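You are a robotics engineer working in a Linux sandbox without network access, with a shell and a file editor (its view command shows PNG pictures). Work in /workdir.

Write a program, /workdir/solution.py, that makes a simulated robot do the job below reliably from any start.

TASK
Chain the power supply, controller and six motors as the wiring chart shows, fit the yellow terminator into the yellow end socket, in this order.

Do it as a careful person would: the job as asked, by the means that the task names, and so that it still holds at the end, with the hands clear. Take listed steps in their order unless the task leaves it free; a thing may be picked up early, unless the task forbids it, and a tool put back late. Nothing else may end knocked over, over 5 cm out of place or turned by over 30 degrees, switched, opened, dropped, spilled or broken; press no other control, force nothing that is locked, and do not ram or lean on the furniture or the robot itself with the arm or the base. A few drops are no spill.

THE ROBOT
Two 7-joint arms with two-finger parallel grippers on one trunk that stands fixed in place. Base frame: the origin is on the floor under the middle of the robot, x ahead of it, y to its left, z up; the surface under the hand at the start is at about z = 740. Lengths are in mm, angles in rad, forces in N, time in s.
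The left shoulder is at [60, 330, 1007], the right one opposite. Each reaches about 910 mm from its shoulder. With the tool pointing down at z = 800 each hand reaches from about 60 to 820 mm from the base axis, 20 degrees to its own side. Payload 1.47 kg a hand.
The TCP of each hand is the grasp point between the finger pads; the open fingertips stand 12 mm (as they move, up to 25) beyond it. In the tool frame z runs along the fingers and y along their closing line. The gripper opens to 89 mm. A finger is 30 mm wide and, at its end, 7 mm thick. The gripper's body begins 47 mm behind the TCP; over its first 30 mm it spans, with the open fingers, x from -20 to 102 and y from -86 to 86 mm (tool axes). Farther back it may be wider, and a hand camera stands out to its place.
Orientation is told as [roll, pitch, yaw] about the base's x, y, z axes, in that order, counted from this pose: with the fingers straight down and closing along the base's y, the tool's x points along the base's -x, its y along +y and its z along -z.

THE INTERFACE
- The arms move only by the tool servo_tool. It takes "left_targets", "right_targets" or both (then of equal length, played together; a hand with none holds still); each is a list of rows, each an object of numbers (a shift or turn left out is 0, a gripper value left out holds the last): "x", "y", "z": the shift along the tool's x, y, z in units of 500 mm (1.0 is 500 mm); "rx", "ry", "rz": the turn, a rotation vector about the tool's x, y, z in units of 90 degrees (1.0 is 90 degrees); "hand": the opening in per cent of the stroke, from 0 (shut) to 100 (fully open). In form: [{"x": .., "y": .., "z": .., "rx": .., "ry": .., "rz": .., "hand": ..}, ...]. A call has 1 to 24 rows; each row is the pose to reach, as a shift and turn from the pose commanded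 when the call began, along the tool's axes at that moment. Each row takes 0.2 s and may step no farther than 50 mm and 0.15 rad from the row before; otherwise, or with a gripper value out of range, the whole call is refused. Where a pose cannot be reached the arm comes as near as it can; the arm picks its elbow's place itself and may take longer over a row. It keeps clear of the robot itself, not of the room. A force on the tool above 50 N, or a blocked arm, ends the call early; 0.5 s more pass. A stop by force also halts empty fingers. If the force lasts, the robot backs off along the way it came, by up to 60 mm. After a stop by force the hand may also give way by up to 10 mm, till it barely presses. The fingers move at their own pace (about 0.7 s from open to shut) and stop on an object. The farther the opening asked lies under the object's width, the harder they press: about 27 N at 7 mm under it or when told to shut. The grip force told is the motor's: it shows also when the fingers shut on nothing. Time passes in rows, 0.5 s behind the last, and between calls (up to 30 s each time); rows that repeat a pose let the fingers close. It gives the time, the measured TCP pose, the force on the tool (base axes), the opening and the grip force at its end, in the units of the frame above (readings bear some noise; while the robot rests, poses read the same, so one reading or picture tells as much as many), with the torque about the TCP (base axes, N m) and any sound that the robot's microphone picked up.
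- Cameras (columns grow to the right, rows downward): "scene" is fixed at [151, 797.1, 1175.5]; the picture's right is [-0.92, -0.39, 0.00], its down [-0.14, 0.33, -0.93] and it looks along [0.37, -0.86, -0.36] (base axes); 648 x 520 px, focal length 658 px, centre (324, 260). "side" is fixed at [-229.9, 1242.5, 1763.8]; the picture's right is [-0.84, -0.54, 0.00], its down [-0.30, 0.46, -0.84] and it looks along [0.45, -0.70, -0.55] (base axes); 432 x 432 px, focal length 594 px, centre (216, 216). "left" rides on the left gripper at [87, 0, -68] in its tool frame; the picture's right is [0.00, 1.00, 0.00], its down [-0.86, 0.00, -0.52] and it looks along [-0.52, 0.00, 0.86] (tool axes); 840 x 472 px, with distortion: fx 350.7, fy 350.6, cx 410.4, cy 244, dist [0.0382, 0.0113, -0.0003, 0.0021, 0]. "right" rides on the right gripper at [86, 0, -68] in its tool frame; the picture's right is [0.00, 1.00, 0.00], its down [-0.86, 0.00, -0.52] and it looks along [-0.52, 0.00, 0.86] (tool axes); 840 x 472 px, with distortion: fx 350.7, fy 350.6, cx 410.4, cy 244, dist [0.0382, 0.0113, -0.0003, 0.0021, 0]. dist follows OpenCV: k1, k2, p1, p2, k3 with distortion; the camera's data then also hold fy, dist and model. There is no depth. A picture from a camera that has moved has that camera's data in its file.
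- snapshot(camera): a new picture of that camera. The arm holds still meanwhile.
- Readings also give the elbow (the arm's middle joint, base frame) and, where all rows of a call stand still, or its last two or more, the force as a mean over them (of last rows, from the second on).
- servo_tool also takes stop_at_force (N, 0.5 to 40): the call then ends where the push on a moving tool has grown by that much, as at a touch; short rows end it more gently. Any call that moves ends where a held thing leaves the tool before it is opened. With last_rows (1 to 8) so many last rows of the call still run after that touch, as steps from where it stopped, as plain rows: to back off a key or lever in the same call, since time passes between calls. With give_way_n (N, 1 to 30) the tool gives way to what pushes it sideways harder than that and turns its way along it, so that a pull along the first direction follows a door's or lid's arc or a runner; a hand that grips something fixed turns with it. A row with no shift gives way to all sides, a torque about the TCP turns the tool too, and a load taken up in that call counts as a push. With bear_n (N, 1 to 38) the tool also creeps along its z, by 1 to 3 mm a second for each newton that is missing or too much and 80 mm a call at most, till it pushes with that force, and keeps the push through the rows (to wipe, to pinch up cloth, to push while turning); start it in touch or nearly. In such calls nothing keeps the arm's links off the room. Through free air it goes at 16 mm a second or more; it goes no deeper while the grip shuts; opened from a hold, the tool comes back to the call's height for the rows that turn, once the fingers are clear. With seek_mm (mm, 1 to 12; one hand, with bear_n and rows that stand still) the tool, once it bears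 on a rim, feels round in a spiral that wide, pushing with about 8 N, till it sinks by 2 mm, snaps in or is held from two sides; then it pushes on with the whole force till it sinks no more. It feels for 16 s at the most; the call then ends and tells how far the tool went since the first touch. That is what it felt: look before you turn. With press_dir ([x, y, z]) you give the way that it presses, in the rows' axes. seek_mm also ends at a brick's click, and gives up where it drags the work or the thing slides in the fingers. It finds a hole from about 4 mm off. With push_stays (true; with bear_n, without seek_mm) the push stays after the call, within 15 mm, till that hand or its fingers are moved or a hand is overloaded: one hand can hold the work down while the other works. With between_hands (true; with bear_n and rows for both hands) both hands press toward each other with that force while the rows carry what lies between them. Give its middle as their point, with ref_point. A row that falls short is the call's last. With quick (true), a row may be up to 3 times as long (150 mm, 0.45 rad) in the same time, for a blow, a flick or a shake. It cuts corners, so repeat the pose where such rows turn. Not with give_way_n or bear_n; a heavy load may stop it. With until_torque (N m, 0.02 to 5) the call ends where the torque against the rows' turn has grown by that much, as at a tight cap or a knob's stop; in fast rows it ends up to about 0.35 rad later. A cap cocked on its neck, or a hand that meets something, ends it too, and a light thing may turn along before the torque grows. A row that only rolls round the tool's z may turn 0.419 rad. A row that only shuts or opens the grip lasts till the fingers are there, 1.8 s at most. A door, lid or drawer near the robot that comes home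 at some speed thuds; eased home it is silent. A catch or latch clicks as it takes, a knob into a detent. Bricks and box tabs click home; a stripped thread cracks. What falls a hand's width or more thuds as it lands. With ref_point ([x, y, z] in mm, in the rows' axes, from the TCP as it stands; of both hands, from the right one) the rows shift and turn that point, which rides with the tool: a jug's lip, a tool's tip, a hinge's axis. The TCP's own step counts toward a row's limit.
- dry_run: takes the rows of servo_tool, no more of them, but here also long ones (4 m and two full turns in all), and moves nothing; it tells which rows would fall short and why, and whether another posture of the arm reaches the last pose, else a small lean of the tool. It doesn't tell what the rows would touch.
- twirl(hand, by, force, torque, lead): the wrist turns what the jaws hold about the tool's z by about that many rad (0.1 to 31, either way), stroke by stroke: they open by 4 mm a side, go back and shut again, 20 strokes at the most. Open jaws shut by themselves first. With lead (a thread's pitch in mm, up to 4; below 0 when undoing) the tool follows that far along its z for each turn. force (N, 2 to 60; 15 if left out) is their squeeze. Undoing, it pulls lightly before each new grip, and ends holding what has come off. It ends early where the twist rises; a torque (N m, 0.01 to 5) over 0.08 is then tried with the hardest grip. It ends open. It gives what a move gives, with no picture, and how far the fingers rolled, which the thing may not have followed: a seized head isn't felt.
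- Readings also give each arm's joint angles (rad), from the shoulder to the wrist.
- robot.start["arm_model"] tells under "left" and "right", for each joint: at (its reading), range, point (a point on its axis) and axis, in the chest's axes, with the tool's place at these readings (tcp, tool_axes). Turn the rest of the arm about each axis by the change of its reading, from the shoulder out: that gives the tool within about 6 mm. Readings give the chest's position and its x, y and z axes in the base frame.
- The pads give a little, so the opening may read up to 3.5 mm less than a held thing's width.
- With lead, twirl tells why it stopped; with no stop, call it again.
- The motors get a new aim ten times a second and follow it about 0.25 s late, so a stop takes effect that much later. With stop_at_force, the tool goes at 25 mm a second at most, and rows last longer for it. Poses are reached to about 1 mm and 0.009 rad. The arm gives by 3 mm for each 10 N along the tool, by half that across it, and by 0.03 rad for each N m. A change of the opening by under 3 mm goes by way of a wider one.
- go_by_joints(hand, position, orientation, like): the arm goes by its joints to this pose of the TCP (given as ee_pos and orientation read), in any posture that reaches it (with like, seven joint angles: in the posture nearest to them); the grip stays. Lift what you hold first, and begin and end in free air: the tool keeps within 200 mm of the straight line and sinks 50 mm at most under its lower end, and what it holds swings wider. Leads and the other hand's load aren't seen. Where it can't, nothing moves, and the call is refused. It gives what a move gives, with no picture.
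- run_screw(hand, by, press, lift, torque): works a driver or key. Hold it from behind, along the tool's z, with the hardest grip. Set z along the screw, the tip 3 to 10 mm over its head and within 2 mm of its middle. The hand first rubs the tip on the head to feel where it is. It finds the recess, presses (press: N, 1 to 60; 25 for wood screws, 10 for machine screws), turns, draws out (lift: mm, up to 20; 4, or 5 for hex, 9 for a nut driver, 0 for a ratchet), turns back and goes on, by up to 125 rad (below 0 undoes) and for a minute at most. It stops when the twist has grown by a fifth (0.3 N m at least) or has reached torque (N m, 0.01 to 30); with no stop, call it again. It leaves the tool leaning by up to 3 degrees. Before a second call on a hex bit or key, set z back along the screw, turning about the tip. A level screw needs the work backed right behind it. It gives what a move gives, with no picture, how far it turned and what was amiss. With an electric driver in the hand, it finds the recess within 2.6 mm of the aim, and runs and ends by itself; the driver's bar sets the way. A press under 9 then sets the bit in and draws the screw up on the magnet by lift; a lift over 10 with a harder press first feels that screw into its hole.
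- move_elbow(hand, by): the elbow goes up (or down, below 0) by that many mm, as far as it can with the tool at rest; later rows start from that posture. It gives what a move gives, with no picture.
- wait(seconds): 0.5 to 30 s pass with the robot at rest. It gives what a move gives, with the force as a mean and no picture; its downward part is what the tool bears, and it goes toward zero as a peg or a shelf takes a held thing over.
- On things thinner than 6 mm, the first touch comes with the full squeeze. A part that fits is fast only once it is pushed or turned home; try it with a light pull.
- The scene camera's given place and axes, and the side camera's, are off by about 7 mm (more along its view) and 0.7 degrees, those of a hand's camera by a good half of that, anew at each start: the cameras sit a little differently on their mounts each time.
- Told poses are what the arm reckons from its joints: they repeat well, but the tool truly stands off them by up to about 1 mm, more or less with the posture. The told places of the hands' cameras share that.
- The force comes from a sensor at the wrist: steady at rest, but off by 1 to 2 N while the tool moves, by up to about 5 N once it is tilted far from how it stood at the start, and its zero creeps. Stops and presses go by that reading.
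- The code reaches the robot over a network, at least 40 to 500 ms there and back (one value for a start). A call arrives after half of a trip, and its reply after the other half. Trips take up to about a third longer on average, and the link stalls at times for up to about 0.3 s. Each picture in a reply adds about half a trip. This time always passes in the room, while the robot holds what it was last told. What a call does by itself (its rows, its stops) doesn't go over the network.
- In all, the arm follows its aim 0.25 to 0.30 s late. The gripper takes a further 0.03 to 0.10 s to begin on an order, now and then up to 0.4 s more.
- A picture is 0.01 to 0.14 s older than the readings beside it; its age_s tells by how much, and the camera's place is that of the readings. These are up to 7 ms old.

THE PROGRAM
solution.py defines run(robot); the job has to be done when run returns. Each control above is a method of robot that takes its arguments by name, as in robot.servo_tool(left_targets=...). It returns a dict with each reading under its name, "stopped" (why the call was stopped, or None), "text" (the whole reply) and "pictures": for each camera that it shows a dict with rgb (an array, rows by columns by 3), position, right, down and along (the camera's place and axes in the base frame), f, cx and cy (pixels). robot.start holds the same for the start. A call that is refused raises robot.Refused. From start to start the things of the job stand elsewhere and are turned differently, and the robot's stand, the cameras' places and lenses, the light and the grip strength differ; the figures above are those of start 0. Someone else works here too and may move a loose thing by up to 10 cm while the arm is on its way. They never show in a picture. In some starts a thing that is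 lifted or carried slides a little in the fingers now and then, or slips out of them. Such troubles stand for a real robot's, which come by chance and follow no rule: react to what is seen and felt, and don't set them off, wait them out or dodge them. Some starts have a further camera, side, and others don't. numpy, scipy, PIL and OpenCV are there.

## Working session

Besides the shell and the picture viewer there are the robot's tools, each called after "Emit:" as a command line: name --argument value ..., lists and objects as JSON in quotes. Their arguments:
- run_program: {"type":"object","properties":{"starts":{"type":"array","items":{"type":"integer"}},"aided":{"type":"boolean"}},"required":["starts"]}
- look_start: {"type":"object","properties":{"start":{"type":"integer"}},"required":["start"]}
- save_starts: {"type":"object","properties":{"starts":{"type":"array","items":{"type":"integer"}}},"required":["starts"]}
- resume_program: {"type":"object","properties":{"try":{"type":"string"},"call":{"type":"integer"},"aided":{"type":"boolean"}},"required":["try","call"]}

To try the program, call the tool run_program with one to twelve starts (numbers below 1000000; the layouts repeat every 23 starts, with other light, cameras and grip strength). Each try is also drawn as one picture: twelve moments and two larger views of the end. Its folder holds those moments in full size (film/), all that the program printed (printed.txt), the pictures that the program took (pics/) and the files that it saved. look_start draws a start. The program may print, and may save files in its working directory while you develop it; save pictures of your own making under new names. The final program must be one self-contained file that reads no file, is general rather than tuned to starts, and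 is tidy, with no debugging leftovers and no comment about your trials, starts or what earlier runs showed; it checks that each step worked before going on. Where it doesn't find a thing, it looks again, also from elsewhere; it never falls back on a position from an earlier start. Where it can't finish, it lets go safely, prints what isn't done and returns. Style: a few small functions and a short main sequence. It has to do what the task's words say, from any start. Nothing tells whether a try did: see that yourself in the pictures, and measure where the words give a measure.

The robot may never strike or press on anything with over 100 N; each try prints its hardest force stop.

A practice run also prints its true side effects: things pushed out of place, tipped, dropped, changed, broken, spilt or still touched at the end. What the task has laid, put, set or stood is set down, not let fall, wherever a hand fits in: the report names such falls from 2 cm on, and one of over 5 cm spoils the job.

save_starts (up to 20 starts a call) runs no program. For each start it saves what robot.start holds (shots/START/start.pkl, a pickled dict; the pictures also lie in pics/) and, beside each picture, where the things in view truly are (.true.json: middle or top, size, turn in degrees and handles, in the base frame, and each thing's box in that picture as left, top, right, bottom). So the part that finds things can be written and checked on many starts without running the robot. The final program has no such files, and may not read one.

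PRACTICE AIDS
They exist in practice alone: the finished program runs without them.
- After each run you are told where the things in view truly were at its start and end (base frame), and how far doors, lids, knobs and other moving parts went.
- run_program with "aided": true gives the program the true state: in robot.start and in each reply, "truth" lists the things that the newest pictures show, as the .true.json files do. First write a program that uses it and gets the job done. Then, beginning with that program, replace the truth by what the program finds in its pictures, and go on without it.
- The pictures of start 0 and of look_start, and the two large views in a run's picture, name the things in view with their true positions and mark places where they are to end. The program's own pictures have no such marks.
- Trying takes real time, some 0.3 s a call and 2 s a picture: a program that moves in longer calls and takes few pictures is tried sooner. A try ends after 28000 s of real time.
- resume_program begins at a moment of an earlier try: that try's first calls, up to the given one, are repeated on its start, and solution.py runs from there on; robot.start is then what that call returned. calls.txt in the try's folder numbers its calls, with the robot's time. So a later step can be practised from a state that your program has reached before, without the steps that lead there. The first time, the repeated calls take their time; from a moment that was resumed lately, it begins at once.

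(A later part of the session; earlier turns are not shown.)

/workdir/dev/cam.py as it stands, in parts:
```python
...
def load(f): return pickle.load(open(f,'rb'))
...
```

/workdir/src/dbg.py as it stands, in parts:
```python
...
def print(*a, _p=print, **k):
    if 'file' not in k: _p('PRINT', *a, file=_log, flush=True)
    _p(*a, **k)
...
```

```bash
cd /workdir/runs; for s in 12 15 5; do echo "=== $s"; sed -n '/>> terminate/,$p' 016_start$s/log.txt | cut -c1-230 | head -62; done
```

```text
=== 12
>> terminate 6 OUT #21
>> take_terminator #21
>> pick_up yellow #21
  #22 t61 servo l (400,401,1080) w88.9 F0 q -0.3 -0.4 0.1 2.1 0.0 1.4 -0.3 r (346,-293,1074) w88.9 F0 q 0.3 -0.9 -0.1 2.5 -0.1 1.3 0.3  
   pic 007r
   awk 0.4 [   6.4 -403.6  -39.1]
>> take_lying right yellow #23
  #24 t64 servo r (443,-221,970) w88.9 F0 q 0.4 -0.2 -0.1 2.3 -0.0 1.1 0.3  
  #25 t66 servo r (422,-223,836) w50.2 F0 q 0.4 -0.1 -0.1 2.6 -0.0 0.7 0.3  
   pic 008r
close moved [-0.9 -1.2  0.2] yellow at [ 441.9 -223.3  745.9] yaw -88 tilt 90 match 97
  #27 t68 servo r (442,-223,789) w28.1 F0 q 0.4 0.1 -0.1 2.5 0.0 0.5 0.2  
  #28 t70 servo r (442,-223,770) w28.1 F0 q 0.4 0.2 -0.1 2.5 0.1 0.5 0.2  
  #29 t71 servo r (442,-223,770) w16.0 F0 q 0.4 0.2 -0.1 2.5 0.1 0.5 0.2  
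  #30 t73 servo r (442,-223,810) w16.0 F0 q 0.4 0.0 -0.1 2.5 0.0 0.6 0.2  
  #31 t77 servo r (386,-230,795) w16.0 F0 q 0.4 -0.1 -0.1 2.7 -0.0 0.5 1.9  
  #32 t79 servo r (387,-230,771) w16.0 F0 q 0.4 0.0 -0.1 2.7 -0.0 0.4 1.9  
  #33 t80 servo r (386,-230,771) w39.9 F0 q 0.4 0.0 -0.1 2.7 -0.0 0.4 1.9  
  #34 t82 servo r (386,-230,831) w39.9 F0 q 0.4 -0.2 -0.1 2.7 -0.0 0.7 1.9  
  #35 t86 servo r (387,-240,833) w50.2 F0 q 0.6 -0.2 -0.3 2.7 -0.1 0.6 0.4  
  #36 t91 servo r (386,-249,835) w50.2 F0 q 0.8 -0.2 -0.5 2.7 -0.2 0.7 -1.2  
   pic 009r
close moved [-0.4 -5.5 -0.3] yellow at [ 386.1 -235.   745.8] yaw 0 tilt 89 match 90
  #38 t95 servo r (386,-256,836) w30.0 F2 q 1.4 -0.7 -1.8 2.6 0.5 0.9 -2.3  
  #39 t97 move_ r (386,-256,836) w30.0 F1 q 2.7 -0.2 -3.1 2.5 1.0 1.3 -2.7  
  #40 t99 servo r (387,-256,790) w30.0 F1 q 2.5 -0.4 -2.9 2.5 1.0 1.2 -2.8  
  #41 t101 servo r (386,-254,766) w30.0 F1 q 2.4 -0.5 -2.8 2.5 1.0 1.1 -2.8  
  #42 t102 servo r (386,-255,766) w16.0 F1 q 2.4 -0.5 -2.8 2.5 1.0 1.1 -2.8  
  #43 t104 servo r (386,-255,806) w16.0 F1 q 2.2 -0.3 -2.6 2.5 1.0 1.1 -2.7  
  #44 t107 servo r (386,-283,826) w16.0 F0 q 2.3 0.4 -2.1 2.7 0.5 0.7 -1.8  
  #45 t109 move_ r (386,-283,825) w16.0 F0 q 2.5 0.3 -2.3 2.7 0.4 0.7 -1.7  
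  #46 t113 servo r (401,-278,830) w16.0 F0 q 1.8 0.2 -1.7 2.5 0.3 0.9 -0.1  
  #47 t118 servo r (417,-272,835) w16.0 F1 q 1.7 0.4 -1.8 2.5 1.0 1.0 0.8  
  #48 t119 move_ r (417,-272,835) w16.0 F1 q 2.2 0.1 -2.2 2.6 0.8 0.9 0.9  
  #49 t121 servo r (436,-156,841) w16.0 F1 q 2.3 0.0 -2.0 2.5 0.8 0.7 1.2  
>> plug_in right yellow 6 OUT #49
   pic 010r
held right off [-13.9   0.4  -3.3] rot [-0.1 -8.1  0.1] yellow at [ 436.2 -135.3  819.2] yaw -0 tilt 2 match 90
  #51 t123 servo r (437,-145,831) w16.0 F1 q 2.3 -0.1 -2.0 2.5 0.8 0.6 1.2  
  #52 t129 servo r (437,-144,815) w16.0 F2 q 2.3 -0.2 -2.0 2.5 0.7 0.5 1.2 stopped in row 4 (right hand): it sank and bears again, or is held fro ['heard: snap']
SEEK right [ 0.5  1.  -2.5] 6s heard: snap
  #53 t130 servo r (437,-144,815) w25.8 F1 q 2.3 -0.2 -2.0 2.5 0.7 0.5 1.2  
  #54 t132 servo r (438,-171,863) w25.8 F1 q 2.1 0.2 -1.9 2.5 0.9 0.9 1.1  
  #55 t134 servo r (438,-170,914) w25.8 F1 q 2.2 0.4 -2.1 2.4 1.0 1.1 1.1  
  #56 t135 move_ r (438,-170,913) w25.8 F1 q 2.4 0.3 -2.2 2.4 0.9 1.0 1.1  
  #57 t137 servo r (438,-300,1001) w25.8 F0 q 2.2 0.5 -2.3 2.3 0.4 1.3 1.3  
  #58 t139 move_ r (438,-300,1000) w25.8 F0 q 2.6 0.4 -2.6 2.3 0.2 1.2 1.5  
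  #59 t143 go_by r (400,-400,1080) w25.8 F0 q -0.1 -0.4 -0.1 2.1 -0.0 1.4 -0.2  
>> let_go #60
>> withdraw #60
  #61 t144 servo r (400,-400,1080) w25.8 F0 q -0.1 -0.4 -0.1 2.1 -0.0 1.4 -0.2  
  #62 t145 servo l (400,400,1080) w88.9 F0 q -0.3 -0.4 0.1 2.1 0.0 1.4 -0.3  
=== 15
>> terminate 6 OUT #27
>> take_terminator #27
>> pick_up yellow #27
  #28 t79 servo l (400,400,1080) w88.9 F0 q -0.3 -0.4 0.1 2.1 0.0 1.4 -0.2 r (348,-442,1074) w88.9 F1 q -0.1 -0.8 -0.2 2.5 -0.1 1.2 -0.3  
  #29 t80 move_ r (348,-442,1075) w88.9 F0 q -0.4 -0.8 -0.1 2.5 0.1 1.2 -0.4  
   pic 007r
   awk 1.1 [  62.4 -544.6  -39.1]
>> take_lying right yellow #30
  #31 t83 servo r (500,-514,972) w88.9 F0 q -0.4 0.0 -0.0 2.0 0.0 1.1 -0.1  
  #32 t85 servo r (481,-508,835) w50.0 F0 q -0.4 0.2 -0.0 2.3 0.0 0.7 -0.1  
   pic 008r
close moved [-2.6  0.6  0.6] yellow at [ 497.5 -512.5  745.9] yaw 74 tilt 91 match 95
  #34 t87 servo r (497,-512,788) w28.0 F1 q -0.4 0.3 -0.0 2.2 0.0 0.6 -0.1  
  #35 t88 servo r (498,-513,771) w28.0 F0 q -0.4 0.3 -0.0 2.2 0.0 0.6 -0.1  
  #36 t89 servo r (498,-513,770) w16.1 F0 q -0.4 0.3 -0.0 2.2 0.0 0.6 -0.1  
  #37 t91 servo r (498,-513,811) w16.1 F0 q -0.4 0.3 -0.0 2.2 0.0 0.7 -0.1  
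  #38 t95 servo r (388,-379,795) w16.1 F0 q -0.2 -0.1 0.0 2.7 -0.0 0.5 1.4  
  #39 t97 servo r (387,-380,771) w16.1 F0 q -0.2 -0.0 0.0 2.8 -0.0 0.4 1.4  
  #40 t98 servo r (387,-380,771) w39.9 F1 q -0.2 -0.0 0.0 2.8 -0.0 0.4 1.4  
  #41 t99 servo r (387,-380,831) w39.9 F0 q -0.2 -0.2 0.0 2.7 -0.0 0.6 1.4  
  #42 t101 servo r (388,-359,835) w50.0 F0 q -0.1 -0.2 0.1 2.7 0.0 0.7 1.5  
   pic 009r
close moved [0.  0.6 0. ] yellow at [ 387.6 -379.   745.9] yaw 0 tilt 91 match 97
  #44 t106 servo r (387,-380,836) w30.1 F0 q -0.1 -0.3 -0.4 3.1 -0.9 -0.2 0.3  
  #45 t110 servo r (388,-400,836) w30.1 F1 q -0.5 0.9 -0.3 1.8 -2.3 -1.6 0.2  
  #46 t112 servo r (388,-399,791) w30.1 F0 q -0.5 1.0 -0.3 1.8 -2.2 -1.5 0.1  
  #47 t114 servo r (387,-399,766) w30.1 F1 q -0.5 1.1 -0.3 1.7 -2.2 -1.5 0.1  
  #48 t115 servo r (387,-399,766) w16.1 F1 q -0.5 1.1 -0.3 1.7 -2.2 -1.5 0.1  
  #49 t117 servo r (387,-400,806) w16.1 F0 q -0.5 1.0 -0.3 1.8 -2.3 -1.5 0.2  
  #50 t121 servo r (388,-432,825) w16.1 F0 q 0.3 0.3 -0.7 2.1 -2.8 -0.8 0.9  
  #51 t125 servo r (402,-428,830) w16.1 F0 q 0.5 0.7 -1.0 1.9 -2.6 -1.1 2.4  
  #52 t127 move_ r (402,-428,830) w16.1 F1 q 0.1 0.5 -0.5 1.9 -2.9 -1.0 2.7  
  #53 t130 servo r (414,-425,834) w16.1 F0 q 0.4 1.1 -1.4 2.0 -1.9 -1.7 3.1  ['(row 16: joint 6, 7 at its end (1 is at the shoulder); short by 4.0 mm and 0.105 rad)']
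  #54 t132 move_ r (414,-425,834) w16.1 F0 q 0.4 1.1 -1.4 2.0 -1.9 -1.7 3.1  
SETBACK a move fell short
PRINT Setback in terminate: a move fell short
>> withdraw #54
  #55 t132 servo l (400,400,1080) w88.9 F0 q -0.3 -0.4 0.1 2.1 0.0 1.4 -0.2  
>> terminate 6 OUT #55
  #56 t134 servo r (388,-432,825) w16.1 F1 q 0.8 1.1 -1.6 2.3 -1.9 -1.3 3.1  
  #57 t136 move_ r (388,-432,825) w16.1 F0 q 0.8 1.1 -1.6 2.3 -1.9 -1.3 3.1  
  #58 t137 servo r (401,-428,830) w16.1 F0 q 0.6 1.3 -1.6 2.1 -1.8 -1.7 3.1  ['(row 5: joint 6, 7 at its end (1 is at the shoulder); short by 8.0 mm and 0.105 rad)']
  #59 t138 move_ r (401,-428,830) w16.1 F0 q 0.6 1.3 -1.6 2.1 -1.8 -1.7 3.1  
SETBACK a move fell short
PRINT Setback in terminate: a move fell short
>> withdraw #59
  #60 t139 servo l (400,400,1080) w88.9 F0 q -0.3 -0.4 0.1 2.1 0.0 1.4 -0.2  
>> terminate 6 OUT #60
  #61 t141 servo r (388,-432,825) w16.1 F0 q 0.8 1.4 -1.7 2.3 -1.8 -1.6 3.1  
  #62 t142 move_ r (388,-432,825) w16.1 F0 q 0.8 1.4 -1.7 2.3 -1.8 -1.6 3.1  
  #63 t143 servo r (394,-431,827) w16.1 F1 q 0.7 1.4 -1.7 2.2 -1.8 -1.7 3.1  ['(row 3: joint 6, 7 at its end (1 is at the shoulder); short by 4.0 mm and 0.035 rad)']
  #64 t144 move_ r (394,-431,827) w16.1 F0 q 0.7 1.4 -1.7 2.2 -1.8 -1.7 3.1  
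SETBACK a move fell short
PRINT Setback in terminate: a move fell short
>> withdraw #64
  #65 t145 servo l (400,400,1080) w88.9 F1 q -0.3 -0.4 0.1 2.1 0.0 1.4 -0.2  
>> terminate 6 OUT #65
  #66 t146 servo r (388,-433,825) w16.1 F0 q 0.7 1.5 -1.7 2.3 -1.7 -1.7 3.1  
  #67 t148 move_ r (388,-433,825) w16.1 F1 q 0.7 1.5 -1.7 2.3 -1.7 -1.7 3.1  
  #68 t149 servo r (390,-432,826) w16.1 F0 q 0.7 1.4 -1.7 2.3 -1.7 -1.7 3.1  ['(row 3: joint 6, 7 at its end (1 is at the shoulder); short by 7.0 mm and 0.07 rad)']
  #69 t150 move_ r (390,-432,826) w16.1 F0 q 0.7 1.4 -1.7 2.3 -1.7 -1.7 3.1  
SETBACK a move fell short
=== 5
>> terminate 6 OUT #28
>> take_terminator #28
>> pick_up yellow #28
  #29 t70 servo l (400,400,1080) w88.8 F0 q 0.1 -0.5 -0.2 2.1 -0.1 1.4 -0.1 r (547,-342,1076) w88.8 F0 q 0.5 -0.2 -0.5 2.0 -0.1 1.1 0.1  
   pic 007r
   awk 1.0 [  90.1 -549.1  -39.1]
>> take_lying right yellow #30
  #31 t74 servo r (726,-418,971) w88.8 F1 q 0.1 0.8 -0.5 0.9 0.3 1.5 -0.7  
  #32 t76 servo r (708,-425,835) w49.9 F1 q 0.2 0.8 -0.5 1.3 0.4 1.1 -0.8  
   pic 008r
close moved [-1.8 -0.2  0.3] yellow at [ 725.  -417.7  745.9] yaw -67 tilt 90 match 96
  #34 t78 servo r (726,-418,789) w28.0 F1 q 0.1 1.0 -0.4 1.2 0.4 1.1 -0.7  
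  #35 t79 servo r (725,-418,770) w28.0 F0 q 0.1 1.0 -0.4 1.2 0.4 1.0 -0.7  
  #36 t80 servo r (724,-418,770) w0.0 F1 q 0.1 1.0 -0.4 1.2 0.4 1.0 -0.7  
  #37 t82 servo r (724,-418,770) w30.1 F0 q 0.1 1.0 -0.4 1.2 0.4 1.0 -0.7  
SETBACK the right fingers shut to 0.0 mm, which is not a plug
PRINT Setback in terminate: the right fingers shut to 0.0 mm, which is not a plug
>> withdraw #37
  #38 t83 servo r (724,-418,770) w30.1 F1 q 0.1 1.0 -0.4 1.2 0.4 1.0 -0.7  
  #39 t85 servo r (725,-418,826) w30.1 F1 q 0.1 0.9 -0.4 1.2 0.4 1.1 -0.7  
  #40 t86 servo r (724,-419,875) w30.1 F0 q 0.1 0.9 -0.4 1.1 0.3 1.2 -0.7  
  #41 t89 servo r (723,-519,973) w30.1 F1 q -0.2 1.1 -0.4 0.3 0.3 1.7 -0.7  ['(row 7: the arm is stretched; short by 18.0 mm and 0.0 rad)']
  #42 t92 go_by r (400,-400,1080) w30.1 F0 q -0.1 -0.5 -0.1 2.1 -0.0 1.4 -0.2  
  #43 t93 servo l (400,400,1080) w88.8 F0 q 0.1 -0.5 -0.2 2.1 -0.1 1.4 -0.1  
>> terminate 6 OUT #43
>> take_terminator #43
>> pick_up yellow #43
  #44 t95 servo l (400,401,1079) w88.8 F0 q 0.1 -0.5 -0.3 2.1 -0.1 1.5 -0.1 r (547,-342,1075) w88.8 F0 q -0.0 -0.2 -0.0 2.0 0.0 1.1 -0.0  
   pic 009r
   awk 0.6 [  31.5 -533.   -39.1]
>> take_lying right yellow #45
  #46 t98 servo r (667,-401,969) w88.8 F1 q -0.1 0.5 -0.1 1.4 0.0 1.3 -0.4  
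  #47 t100 servo r (649,-408,836) w49.6 F0 q -0.1 0.6 -0.1 1.7 0.0 0.9 -0.4  
   pic 010r
close moved [-1.3 -0.3  0.2] yellow at [ 666.7 -401.6  745.9] yaw -75 tilt 91 match 96
  #49 t102 servo r (667,-401,788) w27.5 F1 q -0.1 0.7 -0.1 1.6 0.0 0.9 -0.4  
  #50 t103 servo r (667,-402,771) w27.5 F0 q -0.1 0.7 -0.0 1.6 0.0 0.8 -0.4  
  #51 t104 servo r (667,-402,771) w16.0 F1 q -0.1 0.7 -0.0 1.6 0.0 0.8 -0.4  
  #52 t106 servo r (666,-402,810) w16.0 F0 q -0.1 0.6 -0.0 1.6 0.0 0.9 -0.4  
  #53 t112 servo r (587,-279,796) w16.0 F1 q 0.4 0.5 -0.4 2.0 0.2 0.7 1.5  
  #54 t113 servo r (588,-279,778) w16.0 F13 q 0.4 0.5 -0.3 2.0 0.3 0.7 1.5  
  #55 t115 servo r (588,-279,778) w40.0 F1 q 0.4 0.5 -0.3 2.0 0.3 0.7 1.5  
  #56 t116 servo r (587,-278,832) w40.0 F0 q 0.5 0.4 -0.4 2.0 0.2 0.8 1.5  
  #57 t121 servo r (587,-289,833) w49.9 F1 q 0.2 0.4 -0.1 2.0 0.1 0.8 0.0  
  #58 t126 servo r (586,-300,835) w49.9 F0 q -0.0 0.4 0.1 2.0 -0.1 0.8 -1.5  
   pic 011r
close moved [ 3.2 -5.6 -0.3] yellow at [ 589.8 -285.   745.8] yaw 1 tilt 89 match 81
  #60 t130 servo r (591,-305,836) w30.1 F0 q -0.6 0.7 0.4 1.7 0.8 1.3 -2.4  
  #61 t132 servo r (589,-306,790) w30.1 F1 q -0.6 0.8 0.4 1.7 0.8 1.3 -2.4  
  #62 t133 servo r (590,-305,766) w30.1 F1 q -0.6 0.9 0.3 1.7 0.8 1.2 -2.4  
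  #63 t134 servo r (590,-305,766) w16.0 F1 q -0.6 0.9 0.3 1.7 0.8 1.2 -2.4  
  #64 t136 servo r (590,-305,806) w16.0 F1 q -0.6 0.8 0.4 1.7 0.8 1.3 -2.4  
  #65 t140 servo r (587,-333,825) w16.0 F1 q -0.1 0.4 0.0 2.0 -0.0 0.8 -1.6  
  #66 t144 servo r (602,-328,831) w16.0 F1 q 0.2 0.6 -0.2 1.6 0.1 1.2 -0.1  
  #67 t149 servo r (616,-322,836) w16.0 F1 q 0.1 0.5 -0.3 1.8 0.7 1.1 1.0  
  #68 t151 servo r (636,-206,842) w16.0 F1 q 0.3 0.5 -0.3 1.7 0.7 1.0 1.2  
>> plug_in right yellow 6 OUT #68
   pic 012r
held right off [-14.5   0.1  -0.1] rot [ 0.1 -5.1  0. ] yellow at [ 635.8 -184.5  816.1] yaw 0 tilt 4 match 88
  #70 t153 servo r (636,-197,832) w16.0 F1 q 0.2 0.6 -0.2 1.7 0.8 1.0 1.1  
  #71 t164 servo r (637,-206,816) w16.0 F1 q 0.2 0.6 -0.2 1.7 0.8 1.0 1.1 stopped in row 4 (right hand): it sank and bears again, or is held fro 
SEEK right [ 0.5 -9.4 -3.2] 11s 
```

```bash
cd /workdir/runs; grep -v '^  #\|pic ' 016_start17/log.txt | cut -c1-170 | sed -n '1,62p'; echo; grep -v '^  #\|pic ' 016_start0/log.txt | cut -c1-170
```

```text
>> survey #0
board [686.6  81.8 785. ] -0.20 [  2.8  -0.9 -10.5] [ 0.5  3.4 -4.9]
>> connect 1 IN #28
>> pick_up blue #28
   awk 0.0 [-203.7 -350.9  -39.1]
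   awk 0.0 [-175.6 -434.9  -39. ]
   awk 1.1 [ -77.5 -400.4  -39. ]
   awk 0.7 [  19.1 -392.2  -39. ]
   awk 0.7 [  46.3 -468.8  -39. ]
>> take_lying right blue #30
close moved [-0.7 -3.1 -0. ] blue at [ 481.1 -270.7  745.9] yaw 79 tilt 90 match 84 | err [-128.9   48.3   -0.1] yaw -79.0 tilt 90
>> hang_lead right #36
>> take_hanging left blue #39
hang off [3.6 5.9 5.3] blue at [510.   31.2 800.3] yaw 85 tilt 2 match 96 | err [ -36.  -117.8   54.3] yaw -81.0 tilt 90
hang off [-6.   3.9 -0.5] blue at [500.3  28.5 794.5] yaw -4 tilt 2 match 94 | err [ -45.7 -120.5   48.5] yaw -81.0 tilt 90
held left off [ 0.2 -0.2  0.3] rot [-0.8  0.1  0.1] blue at [499.9  27.9 794.7] yaw -4 tilt 3 match 97 | err [ -46.1 -121.1   48.7] yaw -81.0 tilt 90
>> put_down right #58
>> hang_lead left #66
>> take_hanging right blue #68
hang off [18.   3.9 -3.8] blue at [523.   28.7 791.1] yaw 63 tilt 8 match 84 | err [ -23.  -120.3   45.1] yaw -81.0 tilt 90
PRINT Taking the plug from the table instead: a move fell short
>> withdraw #76
>> take_trailing right blue #78
>> take_lying right blue #83
close moved [-0.1 -5.   0.2] blue at [527.  -83.8 746.1] yaw 28 tilt 90 match 96 | err [ -19.  -232.8    0.1] yaw -81.0 tilt 90
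>> put_down right #91
>> hang_lead left #98
>> take_hanging right blue #100
hang off [14.8  5.7 -7.7] blue at [519.8  30.7 787.2] yaw 61 tilt 8 match 83 | err [ -26.2 -118.3   41.2] yaw -81.0 tilt 90
PRINT Taking the plug from the table instead: a move fell short
>> withdraw #107
>> take_trailing right blue #109
>> take_lying right blue #114
close moved [ 0.1 -5.2  0.2] blue at [524.6 -84.9 746.1] yaw 27 tilt 90 match 96 | err [ -21.4 -233.9    0.1] yaw -81.0 tilt 90
>> put_down right #121
>> hang_lead left #128
>> take_hanging right blue #130
hang off [15.   9.6 -8.1] blue at [519.9  34.4 786.8] yaw 60 tilt 9 match 84 | err [ -26.1 -114.6   40.8] yaw -81.0 tilt 90
PRINT Taking the plug from the table instead: a move fell short
>> withdraw #138
>> take_trailing right blue #140
>> take_lying right blue #145
close moved [ 0.8 -6.6  0.2] blue at [525.9 -85.2 746.1] yaw 25 tilt 90 match 95 | err [ -20.1 -234.2    0.1] yaw -81.0 tilt 90
>> put_down right #152
>> hang_lead left #159
>> take_hanging right blue #161
hang off [14.9  9.8 -8.5] blue at [519.9  34.7 786.4] yaw 60 tilt 8 match 82 | err [ -26.1 -114.3   40.4] yaw -81.0 tilt 90
PRINT Taking the plug from the table instead: a move fell short
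>> withdraw #169
>> take_trailing right blue #171
>> take_lying right blue #176
close moved [ 0.5 -4.9  0.2] blue at [524.7 -84.6 746.1] yaw 27 tilt 90 match 96 | err [ -21.3 -233.6    0.1] yaw -81.0 tilt 90
>> put_down right #183
>> hang_lead left #190
>> take_hanging right blue #192
hang off [ 9.9 12.8 -8.7] blue at [515.   37.6 786.2] yaw 58 tilt 8 match 86 | err [ -31.  -111.4   40.2] yaw -81.0 tilt 90
PRINT Taking the plug from the table instead: a move fell short
>> withdraw #200
>> take_trailing right blue #202
>> take_lying right blue #207
close moved [-0.1 -4.5  0.2] blue at [525.9 -85.3 746.1] yaw 25 tilt 90 match 95 | err [ -20.1 -234.3    0.1] yaw -81.0 tilt 90
SETBACK the plugs do not sit well in the fingers

>> survey #0
board [487.4  82.4 785. ] -0.24 [ 4.   5.4 -3.9] [-1.7  1.5  4. ]
>> connect 24V OUT #22
>> pick_up red #22
   awk 0.0 [-69.9 232.  -39. ]
>> take_lying left red #25
close moved [-1.1 -1.4  0.2] red at [417.5 313.2 746. ] yaw -85 tilt 90 match 96 | err [0.5 0.2 0. ] yaw -85.0 tilt 90
>> hang_lead left #31
>> take_hanging right red #34
hang off [-1.8 -3.3  0.8] red at [305.2  21.4 796.8] yaw -2 tilt 2 match 92 | err [-0.8  0.4  2.8] yaw 178.0 tilt 2
held right off [0.  0.6 0.5] rot [0.1 3.7 0.2] red at [304.1  21.4 796.7] yaw -2 tilt 2 match 97 | err [-0.9  0.4  2.7] yaw 178.0 tilt 2
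>> put_down left #43
>> hang_lead right #50
>> take_hanging left red #52
hang off [-10.4  -9.9  -7. ] red at [297.2  16.1 788.9] yaw 4 tilt 6 match 96 | err [-1.8  1.1  3.9] yaw -177.0 tilt 7
held left off [0.4 1.8 1.2] rot [ 1.4 -0.4  0. ] red at [299.4  17.1 787.4] yaw 4 tilt 7 match 94 | err [0.4 1.1 2.4] yaw -177.0 tilt 7
>> bring_to_sockets 24V OUT #62
>> plug_in right red 24V OUT #66
held right off [0.  0.9 0.9] rot [0.1 6.  0.3] red at [486.9  67.2 830.5] yaw -0 tilt 3 match 97 | err [-1.1  1.2  2.5] yaw -180.0 tilt 0
SEEK right [-1.4 -0.7 -1.6] 3s heard: snap
>> plug_in left red CTRL IN #75
held left off [0.7 2.6 1.9] rot [ 2.3 -0.6  0. ] red at [378.4  82.8 830.7] yaw -0 tilt 1 match 94 | err [1.4 0.8 1.7] yaw 179.0 tilt 2
SEEK left [-1.4 -0.3 -1.7] 4s heard: snap
>> terminate 6 OUT #85
>> take_terminator #85
>> pick_up yellow #85
   awk 0.0 [-157.7 -473.3  -39.1]
>> take_lying right yellow #87
close moved [-0.9 -0.9 -0.2] yellow at [ 326.9 -391.2  745.9] yaw 89 tilt 90 match 98
close moved [-0.1 -4.  -0.3] yellow at [ 435.5 -332.4  745.9] yaw -1 tilt 89 match 93
SETBACK a move was cut short: stopped in row 3 (right hand): the force on the tool changed by as much as was asked; the commanded pose now lies on the row's line, as far 
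PRINT Setback in terminate: a move was cut short: stopped in row 3 (right hand): the force on the tool changed by as much as was asked; the commanded pose now lies on the
>> withdraw #104
>> terminate 6 OUT #110
>> take_terminator #110
>> pick_up yellow #110
   awk 0.5 [ -50.4 -411.3  -39. ]
>> take_lying right yellow #112
close moved [ 0.4 -3.8 -0.5] yellow at [ 435.6 -332.5  745.8] yaw -1 tilt 89 match 93
close moved [ 0.3 -0.8 -0.3] yellow at [ 435.9 -329.3  745.8] yaw -1 tilt 89 match 93
>> plug_in right yellow 6 OUT #135
held right off [-15.5   0.6  -3.2] rot [ 0.  -8.2  0.2] yellow at [ 485.7 -234.5  818.1] yaw -1 tilt 2 match 85
SEEK right [ 0.2 -0.2 -1.6] 6s heard: snap
>> let_go #144
>> withdraw #144
```

```bash
cd /workdir/runs; sed -n '/>> put_down right #58/,/>> hang_lead left #98/p' 016_start17/log.txt | cut -c1-260; echo; sed -n '/>> terminate/,/>> withdraw/p' 016_start0/log.txt | cut -c1-200 | tail -22; sed -n '/#71 /,$p' 016_start5/log.txt | cut -c1-220 | head -12; sed -n '/>> terminate/,$p' 016_start19/log.txt | cut -c1-150 | sed -n '15,42p'
```

```text
>> put_down right #58
  #59 t140 servo l (487,27,925) w12.0 F1 q 0.5 0.0 0.2 2.3 -0.9 0.5 -1.8 r (572,28,1107) w12.0 F0 q 0.6 0.8 0.2 0.4 -0.1 1.9 -2.6  
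  #60 t145 servo l (496,70,918) w12.0 F0 q 0.5 -0.0 0.1 2.4 -0.9 0.4 -1.8 r (507,-110,964) w12.0 F0 q 0.5 0.1 -0.0 1.9 0.0 1.1 -1.1  
  #61 t146 servo r (506,-125,966) w12.0 F1 q 0.5 0.1 -0.0 2.0 0.0 1.1 -1.1  
  #62 t148 servo l (496,34,818) w12.0 F0 q 0.5 0.3 0.1 2.3 -1.4 0.4 -1.3 r (506,-102,790) w12.0 F1 q 0.4 0.3 0.0 2.2 0.7 0.6 -1.8  
  #63 t150 servo r (506,-100,778) w12.0 F1 q 0.4 0.4 0.0 2.2 0.7 0.5 -1.8  
  #64 t150 servo r (506,-102,778) w36.0 F1 q 0.4 0.4 0.0 2.2 0.7 0.5 -1.8  
  #65 t152 servo r (505,-100,817) w36.0 F1 q 0.4 0.3 0.0 2.2 0.6 0.6 -1.7  
  #66 t154 servo r (506,-145,985) w36.0 F0 q 0.4 0.0 -0.1 2.0 0.0 1.1 -1.2  
>> hang_lead left #66
  #67 t157 servo l (496,34,943) w12.0 F0 q 0.5 -0.0 0.2 2.3 -0.8 0.5 -1.8  
  #68 t158 servo l (495,70,943) w12.0 F1 q 0.5 -0.1 0.1 2.4 -0.8 0.4 -1.9  
>> take_hanging right blue #68
  #69 t163 servo r (506,-145,980) w60.0 F0 q 0.5 0.0 -0.1 2.0 -0.0 1.1 0.4  
  #70 t168 servo r (506,-145,975) w60.0 F0 q 0.5 0.0 -0.1 2.0 0.0 1.1 2.0  
   pic 014l
  #72 t170 servo r (506,-47,873) w60.0 F2 q 0.4 0.2 0.0 2.2 0.9 0.7 1.3  
   pic 015r
hang off [18.   3.9 -3.8] blue at [523.   28.7 791.1] yaw 63 tilt 8 match 84 | err [ -23.  -120.3   45.1] yaw -81.0 tilt 90
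  #74 t174 servo r (506,-145,975) w60.0 F0 q 0.4 0.0 -0.1 2.0 0.0 1.1 2.0  
  #75 t179 servo l (504,71,944) w12.0 F0 q 0.6 0.4 0.2 1.7 -0.6 1.4 -0.9  
  #76 t181 servo l (504,70,944) w12.0 F0 q 0.6 0.4 0.2 1.6 -0.6 1.5 -0.8  ['(row 5: the arm would meet the other arm; short by 1.0 mm and 0.07 rad)']
PRINT Taking the plug from the table instead: a move fell short
>> withdraw #76
  #77 t182 servo r (506,-145,975) w60.0 F0 q 0.4 0.0 -0.1 2.0 0.0 1.1 2.0  
  #78 t185 go_by r (400,-401,1080) w60.0 F0 q -0.1 -0.5 -0.1 2.1 -0.0 1.4 -0.2  
>> take_trailing right blue #78
  #79 t189 servo l (495,-40,943) w12.0 F1 q 0.5 0.2 0.3 2.1 -0.8 0.7 -1.7  
  #80 t191 servo l (495,-41,887) w12.0 F1 q 0.5 0.3 0.3 2.1 -1.0 0.6 -1.6  
  #81 t194 servo l (496,70,818) w12.0 F1 q 0.4 0.2 0.1 2.3 -1.4 0.3 -1.3  
  #82 t199 servo r (505,-164,985) w88.8 F1 q -0.1 0.1 0.5 1.9 -0.2 1.3 2.1  
   pic 016r
>> take_lying right blue #83
  #84 t204 servo r (516,-122,977) w88.8 F0 q -0.1 0.0 0.5 2.0 -0.0 1.0 0.2  
  #85 t209 servo r (527,-79,970) w88.8 F0 q -0.1 0.3 0.7 1.8 -0.2 1.2 -1.4  
  #86 t211 servo r (537,-96,835) w50.0 F0 q -0.1 0.4 0.6 2.0 -0.3 0.8 -1.4  
   pic 017r
close moved [-0.1 -5.   0.2] blue at [527.  -83.8 746.1] yaw 28 tilt 90 match 96 | err [ -19.  -232.8    0.1] yaw -81.0 tilt 90
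  #88 t216 servo r (533,-90,812) w28.1 F0 q 0.2 0.4 0.3 2.0 -0.2 0.8 0.1  
  #89 t220 servo r (527,-84,789) w28.1 F0 q 0.5 0.4 0.0 2.0 -0.0 0.7 1.6  
  #90 t222 servo r (527,-84,770) w28.1 F0 q 0.5 0.5 0.0 2.0 -0.0 0.6 1.6  
  #91 t223 servo r (527,-84,771) w15.9 F1 q 0.5 0.5 0.0 2.0 -0.0 0.6 1.6  
>> put_down right #91
  #92 t225 servo l (495,71,918) w12.0 F0 q 0.4 -0.0 0.2 2.4 -0.9 0.4 -1.8 r (506,-109,966) w15.9 F1 q 0.5 0.1 -0.0 1.9 -0.0 1.1 2.0  
  #93 t227 servo r (505,-125,964) w15.9 F1 q 0.5 0.1 -0.1 2.0 0.0 1.1 2.0  
  #94 t229 servo l (495,34,818) w12.0 F1 q 0.5 0.3 0.2 2.3 -1.4 0.4 -1.3 r (506,-101,791) w15.9 F1 q 0.3 0.3 0.1 2.2 0.7 0.6 1.4  
  #95 t230 servo r (506,-101,777) w15.9 F1 q 0.3 0.4 0.1 2.2 0.7 0.5 1.3  
  #96 t231 servo r (506,-101,777) w36.0 F1 q 0.3 0.4 0.1 2.2 0.7 0.5 1.3  
  #97 t233 servo r (506,-102,817) w36.0 F1 q 0.3 0.3 0.0 2.2 0.6 0.6 1.4  
  #98 t235 servo r (506,-145,985) w36.0 F0 q 0.4 0.0 -0.0 2.0 0.0 1.2 2.0  
>> hang_lead left #98

  #127 t241 servo r (436,-350,790) w30.0 F2 q -0.1 0.6 -0.5 2.2 1.1 1.6 -2.9  
  #128 t242 move_ r (436,-350,790) w30.0 F2 q -0.2 0.5 -0.4 2.2 1.0 1.5 -2.8  
  #129 t244 servo r (436,-349,767) w30.0 F4 q -0.2 0.6 -0.4 2.2 1.1 1.5 -2.9  
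  #130 t245 servo r (435,-349,766) w16.0 F4 q -0.2 0.6 -0.4 2.2 1.1 1.5 -2.9  
  #131 t247 servo r (436,-350,805) w16.0 F2 q -0.2 0.5 -0.4 2.2 1.0 1.5 -2.8  
  #132 t250 servo r (435,-382,824) w16.0 F1 q 0.2 -0.1 -0.3 2.6 -0.0 0.6 -1.7  
  #133 t255 servo r (450,-376,831) w16.0 F0 q 0.2 0.1 -0.3 2.3 0.0 0.9 -0.1  
  #134 t259 servo r (466,-372,837) w16.0 F1 q 0.1 0.1 -0.4 2.3 0.6 0.9 0.9  
  #135 t261 servo r (486,-257,841) w16.0 F1 q 0.2 0.1 -0.2 2.4 0.7 0.8 1.1  
>> plug_in right yellow 6 OUT #135
   pic 023r
held right off [-15.5   0.6  -3.2] rot [ 0.  -8.2  0.2] yellow at [ 485.7 -234.5  818.1] yaw -1 tilt 2 match 85
  #137 t262 servo r (487,-245,831) w16.0 F1 q 0.2 0.1 -0.2 2.3 0.7 0.8 1.0  
  #138 t269 servo r (487,-245,816) w16.0 F1 q 0.2 0.2 -0.2 2.3 0.8 0.8 0.9 stopped in row 4 (right hand): it sank and bears again, or is held fro ['heard: snap']
SEEK right [ 0.2 -0.2 -1.6] 6s heard: snap
  #139 t270 servo r (487,-245,816) w26.0 F1 q 0.2 0.2 -0.2 2.3 0.8 0.8 0.9  
  #140 t271 servo r (487,-272,865) w26.0 F1 q 0.2 0.1 -0.3 2.3 0.7 0.9 1.0  
  #141 t273 servo r (488,-271,914) w26.0 F1 q 0.2 -0.0 -0.3 2.3 0.6 1.0 1.1  
  #142 t275 servo r (488,-402,1000) w26.0 F0 q 0.1 -0.1 -0.2 2.1 -0.0 1.2 1.4  
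  #143 t278 go_by r (400,-400,1081) w26.0 F0 q -0.1 -0.5 -0.1 2.1 -0.0 1.4 -0.2  
>> let_go #144
>> withdraw #144
  #71 t164 servo r (637,-206,816) w16.0 F1 q 0.2 0.6 -0.2 1.7 0.8 1.0 1.1 stopped in row 4 (right hand): it sank and bears again, or is held fro 
SEEK right [ 0.5 -9.4 -3.2] 11s 
  #72 t165 servo r (637,-206,840) w16.0 F1 q 0.2 0.6 -0.2 1.7 0.8 1.1 1.1  
   pic 013r
held right off [-15.2   0.3  -0.2] rot [ 0.1 -1.2  0.1] yellow at [ 635.8 -180.4  817.6] yaw 2 tilt 2 match 88
  #74 t167 servo r (637,-203,831) w16.0 F0 q 0.2 0.6 -0.2 1.7 0.8 1.0 1.1  
  #75 t178 servo r (640,-216,787) w16.0 F2 q 0.1 0.7 -0.2 1.7 0.9 1.0 1.0 stopped in row 4 (right hand): it sank and bears again, or is held fro 
SEEK right [  2.4 -13.1 -30.8] 11s 
  #76 t179 servo r (640,-216,812) w16.0 F1 q 0.1 0.6 -0.2 1.7 0.9 1.0 1.0  
   pic 014r
held right off [-15.2   0.4  -0.4] rot [0.1 1.7 0.1] yellow at [ 638.4 -188.5  790.3] yaw 1 tilt 2 match 87
  #78 t181 servo r (637,-196,829) w16.0 F1 q 0.2 0.6 -0.2 1.7 0.9 1.0 1.0  
  #31 t79 servo r (562,-300,810) w15.9 F0 q 0.1 0.3 -0.1 2.1 0.1 0.7 -0.0  
  #32 t84 servo r (436,-178,795) w15.9 F1 q 0.6 0.1 -0.2 2.5 0.0 0.6 1.9  
  #33 t86 servo r (437,-177,771) w15.9 F1 q 0.6 0.2 -0.2 2.5 0.0 0.5 1.9  
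  #34 t87 servo r (437,-177,771) w39.9 F0 q 0.6 0.2 -0.2 2.5 0.1 0.5 1.9  
  #35 t88 servo r (437,-178,831) w39.9 F1 q 0.6 0.0 -0.2 2.5 0.0 0.7 2.0  
  #36 t93 servo r (436,-188,833) w50.1 F0 q 0.5 0.0 -0.2 2.5 -0.0 0.7 0.4  
  #37 t98 servo r (438,-198,836) w50.1 F0 q 0.5 -0.0 -0.2 2.5 0.0 0.7 -1.2  
   pic 009r
close moved [-0.2 -2.1 -0.3] yellow at [ 436.5 -180.2  745.8] yaw -0 tilt 89 match 91
  #39 t102 servo r (436,-201,836) w30.0 F1 q 0.3 0.3 -0.5 2.4 1.3 1.3 -2.7  
  #40 t104 servo r (436,-201,791) w30.0 F1 q 0.2 0.4 -0.4 2.4 1.3 1.4 -2.8  
  #41 t106 servo r (436,-200,765) w30.0 F1 q 0.2 0.5 -0.4 2.4 1.4 1.4 -2.9  
  #42 t108 servo r (436,-200,765) w15.9 F1 q 0.2 0.5 -0.4 2.4 1.4 1.4 -2.9  
  #43 t110 servo r (436,-201,805) w15.9 F1 q 0.2 0.4 -0.4 2.4 1.3 1.4 -2.8  
  #44 t113 servo r (437,-230,825) w15.9 F1 q 0.6 -0.0 -0.3 2.5 -0.0 0.6 -1.3  
  #45 t118 servo r (452,-226,831) w15.9 F1 q 0.6 0.2 -0.4 2.2 0.1 1.0 0.1  
  #46 t123 servo r (466,-221,836) w15.9 F1 q 0.6 0.1 -0.5 2.4 0.7 0.7 1.1  
  #47 t125 servo r (487,-103,841) w15.9 F1 q 0.7 0.2 -0.3 2.3 0.8 0.7 1.3  
>> plug_in right yellow 6 OUT #47
   pic 010r
held right off [-13.4  -0.1  -5.2] rot [-0.1 -7.4 -0. ] yellow at [487.3 -82.6 820.5] yaw -0 tilt 3 match 89
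  #49 t127 servo r (487,-93,829) w15.9 F0 q 0.7 0.2 -0.3 2.3 0.9 0.7 1.2  
  #50 t133 servo r (487,-94,814) w15.9 F1 q 0.6 0.3 -0.3 2.3 1.0 0.7 1.1 stopped in row 4 (right hand): it sank and bears again, or is held fro ['hear
SEEK right [ 0.6 -0.1 -2.4] 6s heard: snap
  #51 t134 servo r (487,-94,814) w26.1 F1 q 0.6 0.3 -0.3 2.3 1.0 0.7 1.1  
  #52 t136 servo r (489,-121,861) w26.1 F1 q 0.6 0.1 -0.3 2.3 0.8 0.8 1.2  
  #53 t138 servo r (488,-121,910) w26.1 F1 q 0.6 0.0 -0.3 2.3 0.7 0.9 1.3  
  #54 t140 servo r (488,-251,1001) w26.1 F0 q 0.5 -0.1 -0.3 2.1 -0.0 1.2 1.8  
```

```bash
cd /workdir; cat dev/kin.py; cat dev/mont.py; ls runs/016_start17/*.pkl | head -30 | xargs -n1 basename | tr '\n' ' '
```

```text
import pickle,numpy as np,sys
sys.path.insert(0,'/workdir/src')
from a_geom import *
from scipy.optimize import least_squares
np.set_printoptions(precision=1,suppress=True,linewidth=170)
s=pickle.load(open('/workdir/shots/0/start.pkl','rb'))
M=s['arm_model']; CH=np.array([0,0,1006.9])
def fk(h,q):
    m=M[h]; T=np.eye(4); pts=[]
    for p,a,q0,qq in zip(m['point'],m['axis'],m['at'],q):
        p=np.array(p); pts.append(carry(T,p)+CH)
        R=Rotation.from_rotvec(np.array(a)/np.linalg.norm(a)*(qq-q0)).as_matrix()
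        T=T@pose(p-R@p,R)
    E=T@pose(m['tcp'],np.array(m['tool_axes']).T); E[:3,3]+=CH
    return E,np.array(pts)
def err(h,q,G):
    E,_=fk(h,q); D=np.linalg.inv(G)@E
    return np.r_[D[:3,3],200*Rotation.from_matrix(D[:3,:3]).as_rotvec()]
def top(h,G,q0,w=0.3):
    lo,hi=np.array(M[h]['range']).T
    r=least_squares(lambda q:np.r_[err(h,q,G),w*0.05*(fk(h,q)[1][3][2]-1320)],np.clip(q0,lo+.01,hi-.01),bounds=(lo,hi),max_nfev=60)
    return r.x,np.linalg.norm(r.fun[:6])
def sols(h,G,n=6):
    out=[]
    az=-SIDE[h]*np.radians(outward(h,G[:3,3]))
    for q5,q6,q7 in ((0,1,0),(0,1,-2),(0,1,2),(1.5,.6,0),(-1.5,.6,0),(1.5,.6,-2),(-1.5,.6,-2),(1.5,.6,2),(-1.5,.6,2),(0,-.4,-2),(0,-.4,2)):
        q,e=top(h,G,np.array([az,-.2,0,2.3,q5,q6,q7]))
        if e<2 and not any(np.abs(q[3:]-o[3:]).max()<.3 for o in out): out.append(q)
    return out
if __name__=='__main__':
    for x in (250,335,385,485):
      for y in (230,100,0,-120,-270):
        G=pose((x,y,810),facing(180,35))
        print(x,y,*[str(q) for q in sols(LEFT,G)])
import sys,pickle,cv2,numpy as np,glob,os
# mont.py out cols scale files...
out,cols,sc=sys.argv[1],int(sys.argv[2]),float(sys.argv[3])
ims=[]
for f in sys.argv[4:]:
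    crop=None
    if ':' in f: f,c=f.split(':'); crop=list(map(int,c.split(',')))
    if f.endswith('.pkl'): im=pickle.load(open(f,'rb'))['pic']['rgb'][...,::-1]
    else: im=cv2.imread(f)
    if crop: im=im[crop[1]:crop[3],crop[0]:crop[2]]
    im=cv2.resize(np.ascontiguousarray(im),None,fx=sc,fy=sc,interpolation=cv2.INTER_AREA if sc<1 else cv2.INTER_CUBIC)
    cv2.putText(im,os.path.basename(f)[:-4],(4,16),0,0.55,(255,0,255),2); ims.append(im)
H=max(i.shape[0] for i in ims); W=max(i.shape[1] for i in ims)
R=(len(ims)+cols-1)//cols
o=np.zeros((R*H,cols*W,3),np.uint8)
for k,i in enumerate(ims): o[k//cols*H:k//cols*H+i.shape[0],k%cols*W:k%cols*W+i.shape[1]]=i
cv2.imwrite('/workdir/v/'+out+'.png',o)
000l.pkl 001l.pkl 002l.pkl 003l.pkl 004r.pkl 005r.pkl 006r.pkl 007r.pkl 008r.pkl 009r.pkl 010l.pkl 011r.pkl 012l.pkl 013l.pkl 014l.pkl 015r.pkl 016r.pkl 017r.pkl 018l.pkl 019r.pkl 020r.pkl 021r.pkl 022l.pkl 023r.pkl 024r.pkl 025r.pkl 026l.pkl 027r.pkl 028r.pkl 029r.pkl 
```

```bash
cd /workdir/runs; python3 ../dev/mont.py t 3 1.4 016_start5/011r.pkl:260,120,560,360 016_start5/012r.pkl:260,160,560,400 016_start5/013r.pkl:260,160,560,400 016_start19/009r.pkl:260,120,560,360 016_start19/010r.pkl:260,160,560,400 016_start12/010r.pkl:260,160,560,400; sed -n '/#78 /,$p' 016_start5/log.txt | cut -c1-220 | head -5; python3 - <<'E'
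import pickle,numpy as np
for s,f in ((5,'011r'),(5,'012r'),(5,'013r'),(5,'014r'),(19,'009r'),(19,'010r'),(12,'009r'),(12,'010r')):
    d=pickle.load(open(f'016_start{s}/{f}.pkl','rb'))
    print(s,f,d['board'][:3,3].round(1),[(t['name'],t['centre'],t.get('yaw'),t.get('tilt')) for t in d['truth'] if 'yellow' in t['name'] and 'centre' in t])
E
```

```text
  #78 t181 servo r (637,-196,829) w16.0 F1 q 0.2 0.6 -0.2 1.7 0.9 1.0 1.0  
  #79 t190 servo r (637,-192,813) w16.0 F1 q 0.1 0.6 -0.1 1.7 0.9 1.0 1.0 stopped in row 4 (right hand): it sank and bears again, or is held fro ['heard: snap']
SEEK right [-0.1  4.4 -3. ] 8s heard: snap
  #80 t191 servo r (637,-192,813) w25.9 F0 q 0.1 0.6 -0.1 1.7 0.9 1.0 1.0  
  #81 t193 servo r (638,-227,855) w25.9 F1 q 0.1 0.6 -0.2 1.7 0.9 1.1 1.0  
5 011r [635.9 131.6 785. ] []
5 012r [635.9 131.6 785. ] []
5 013r [635.9 131.6 785. ] []
5 014r [635.9 131.6 785. ] []
19 009r [486.8 232.9 785. ] []
19 010r [486.8 232.9 785. ] []
12 009r [436.5 181.4 785. ] []
12 010r [436.5 181.4 785. ] []
```

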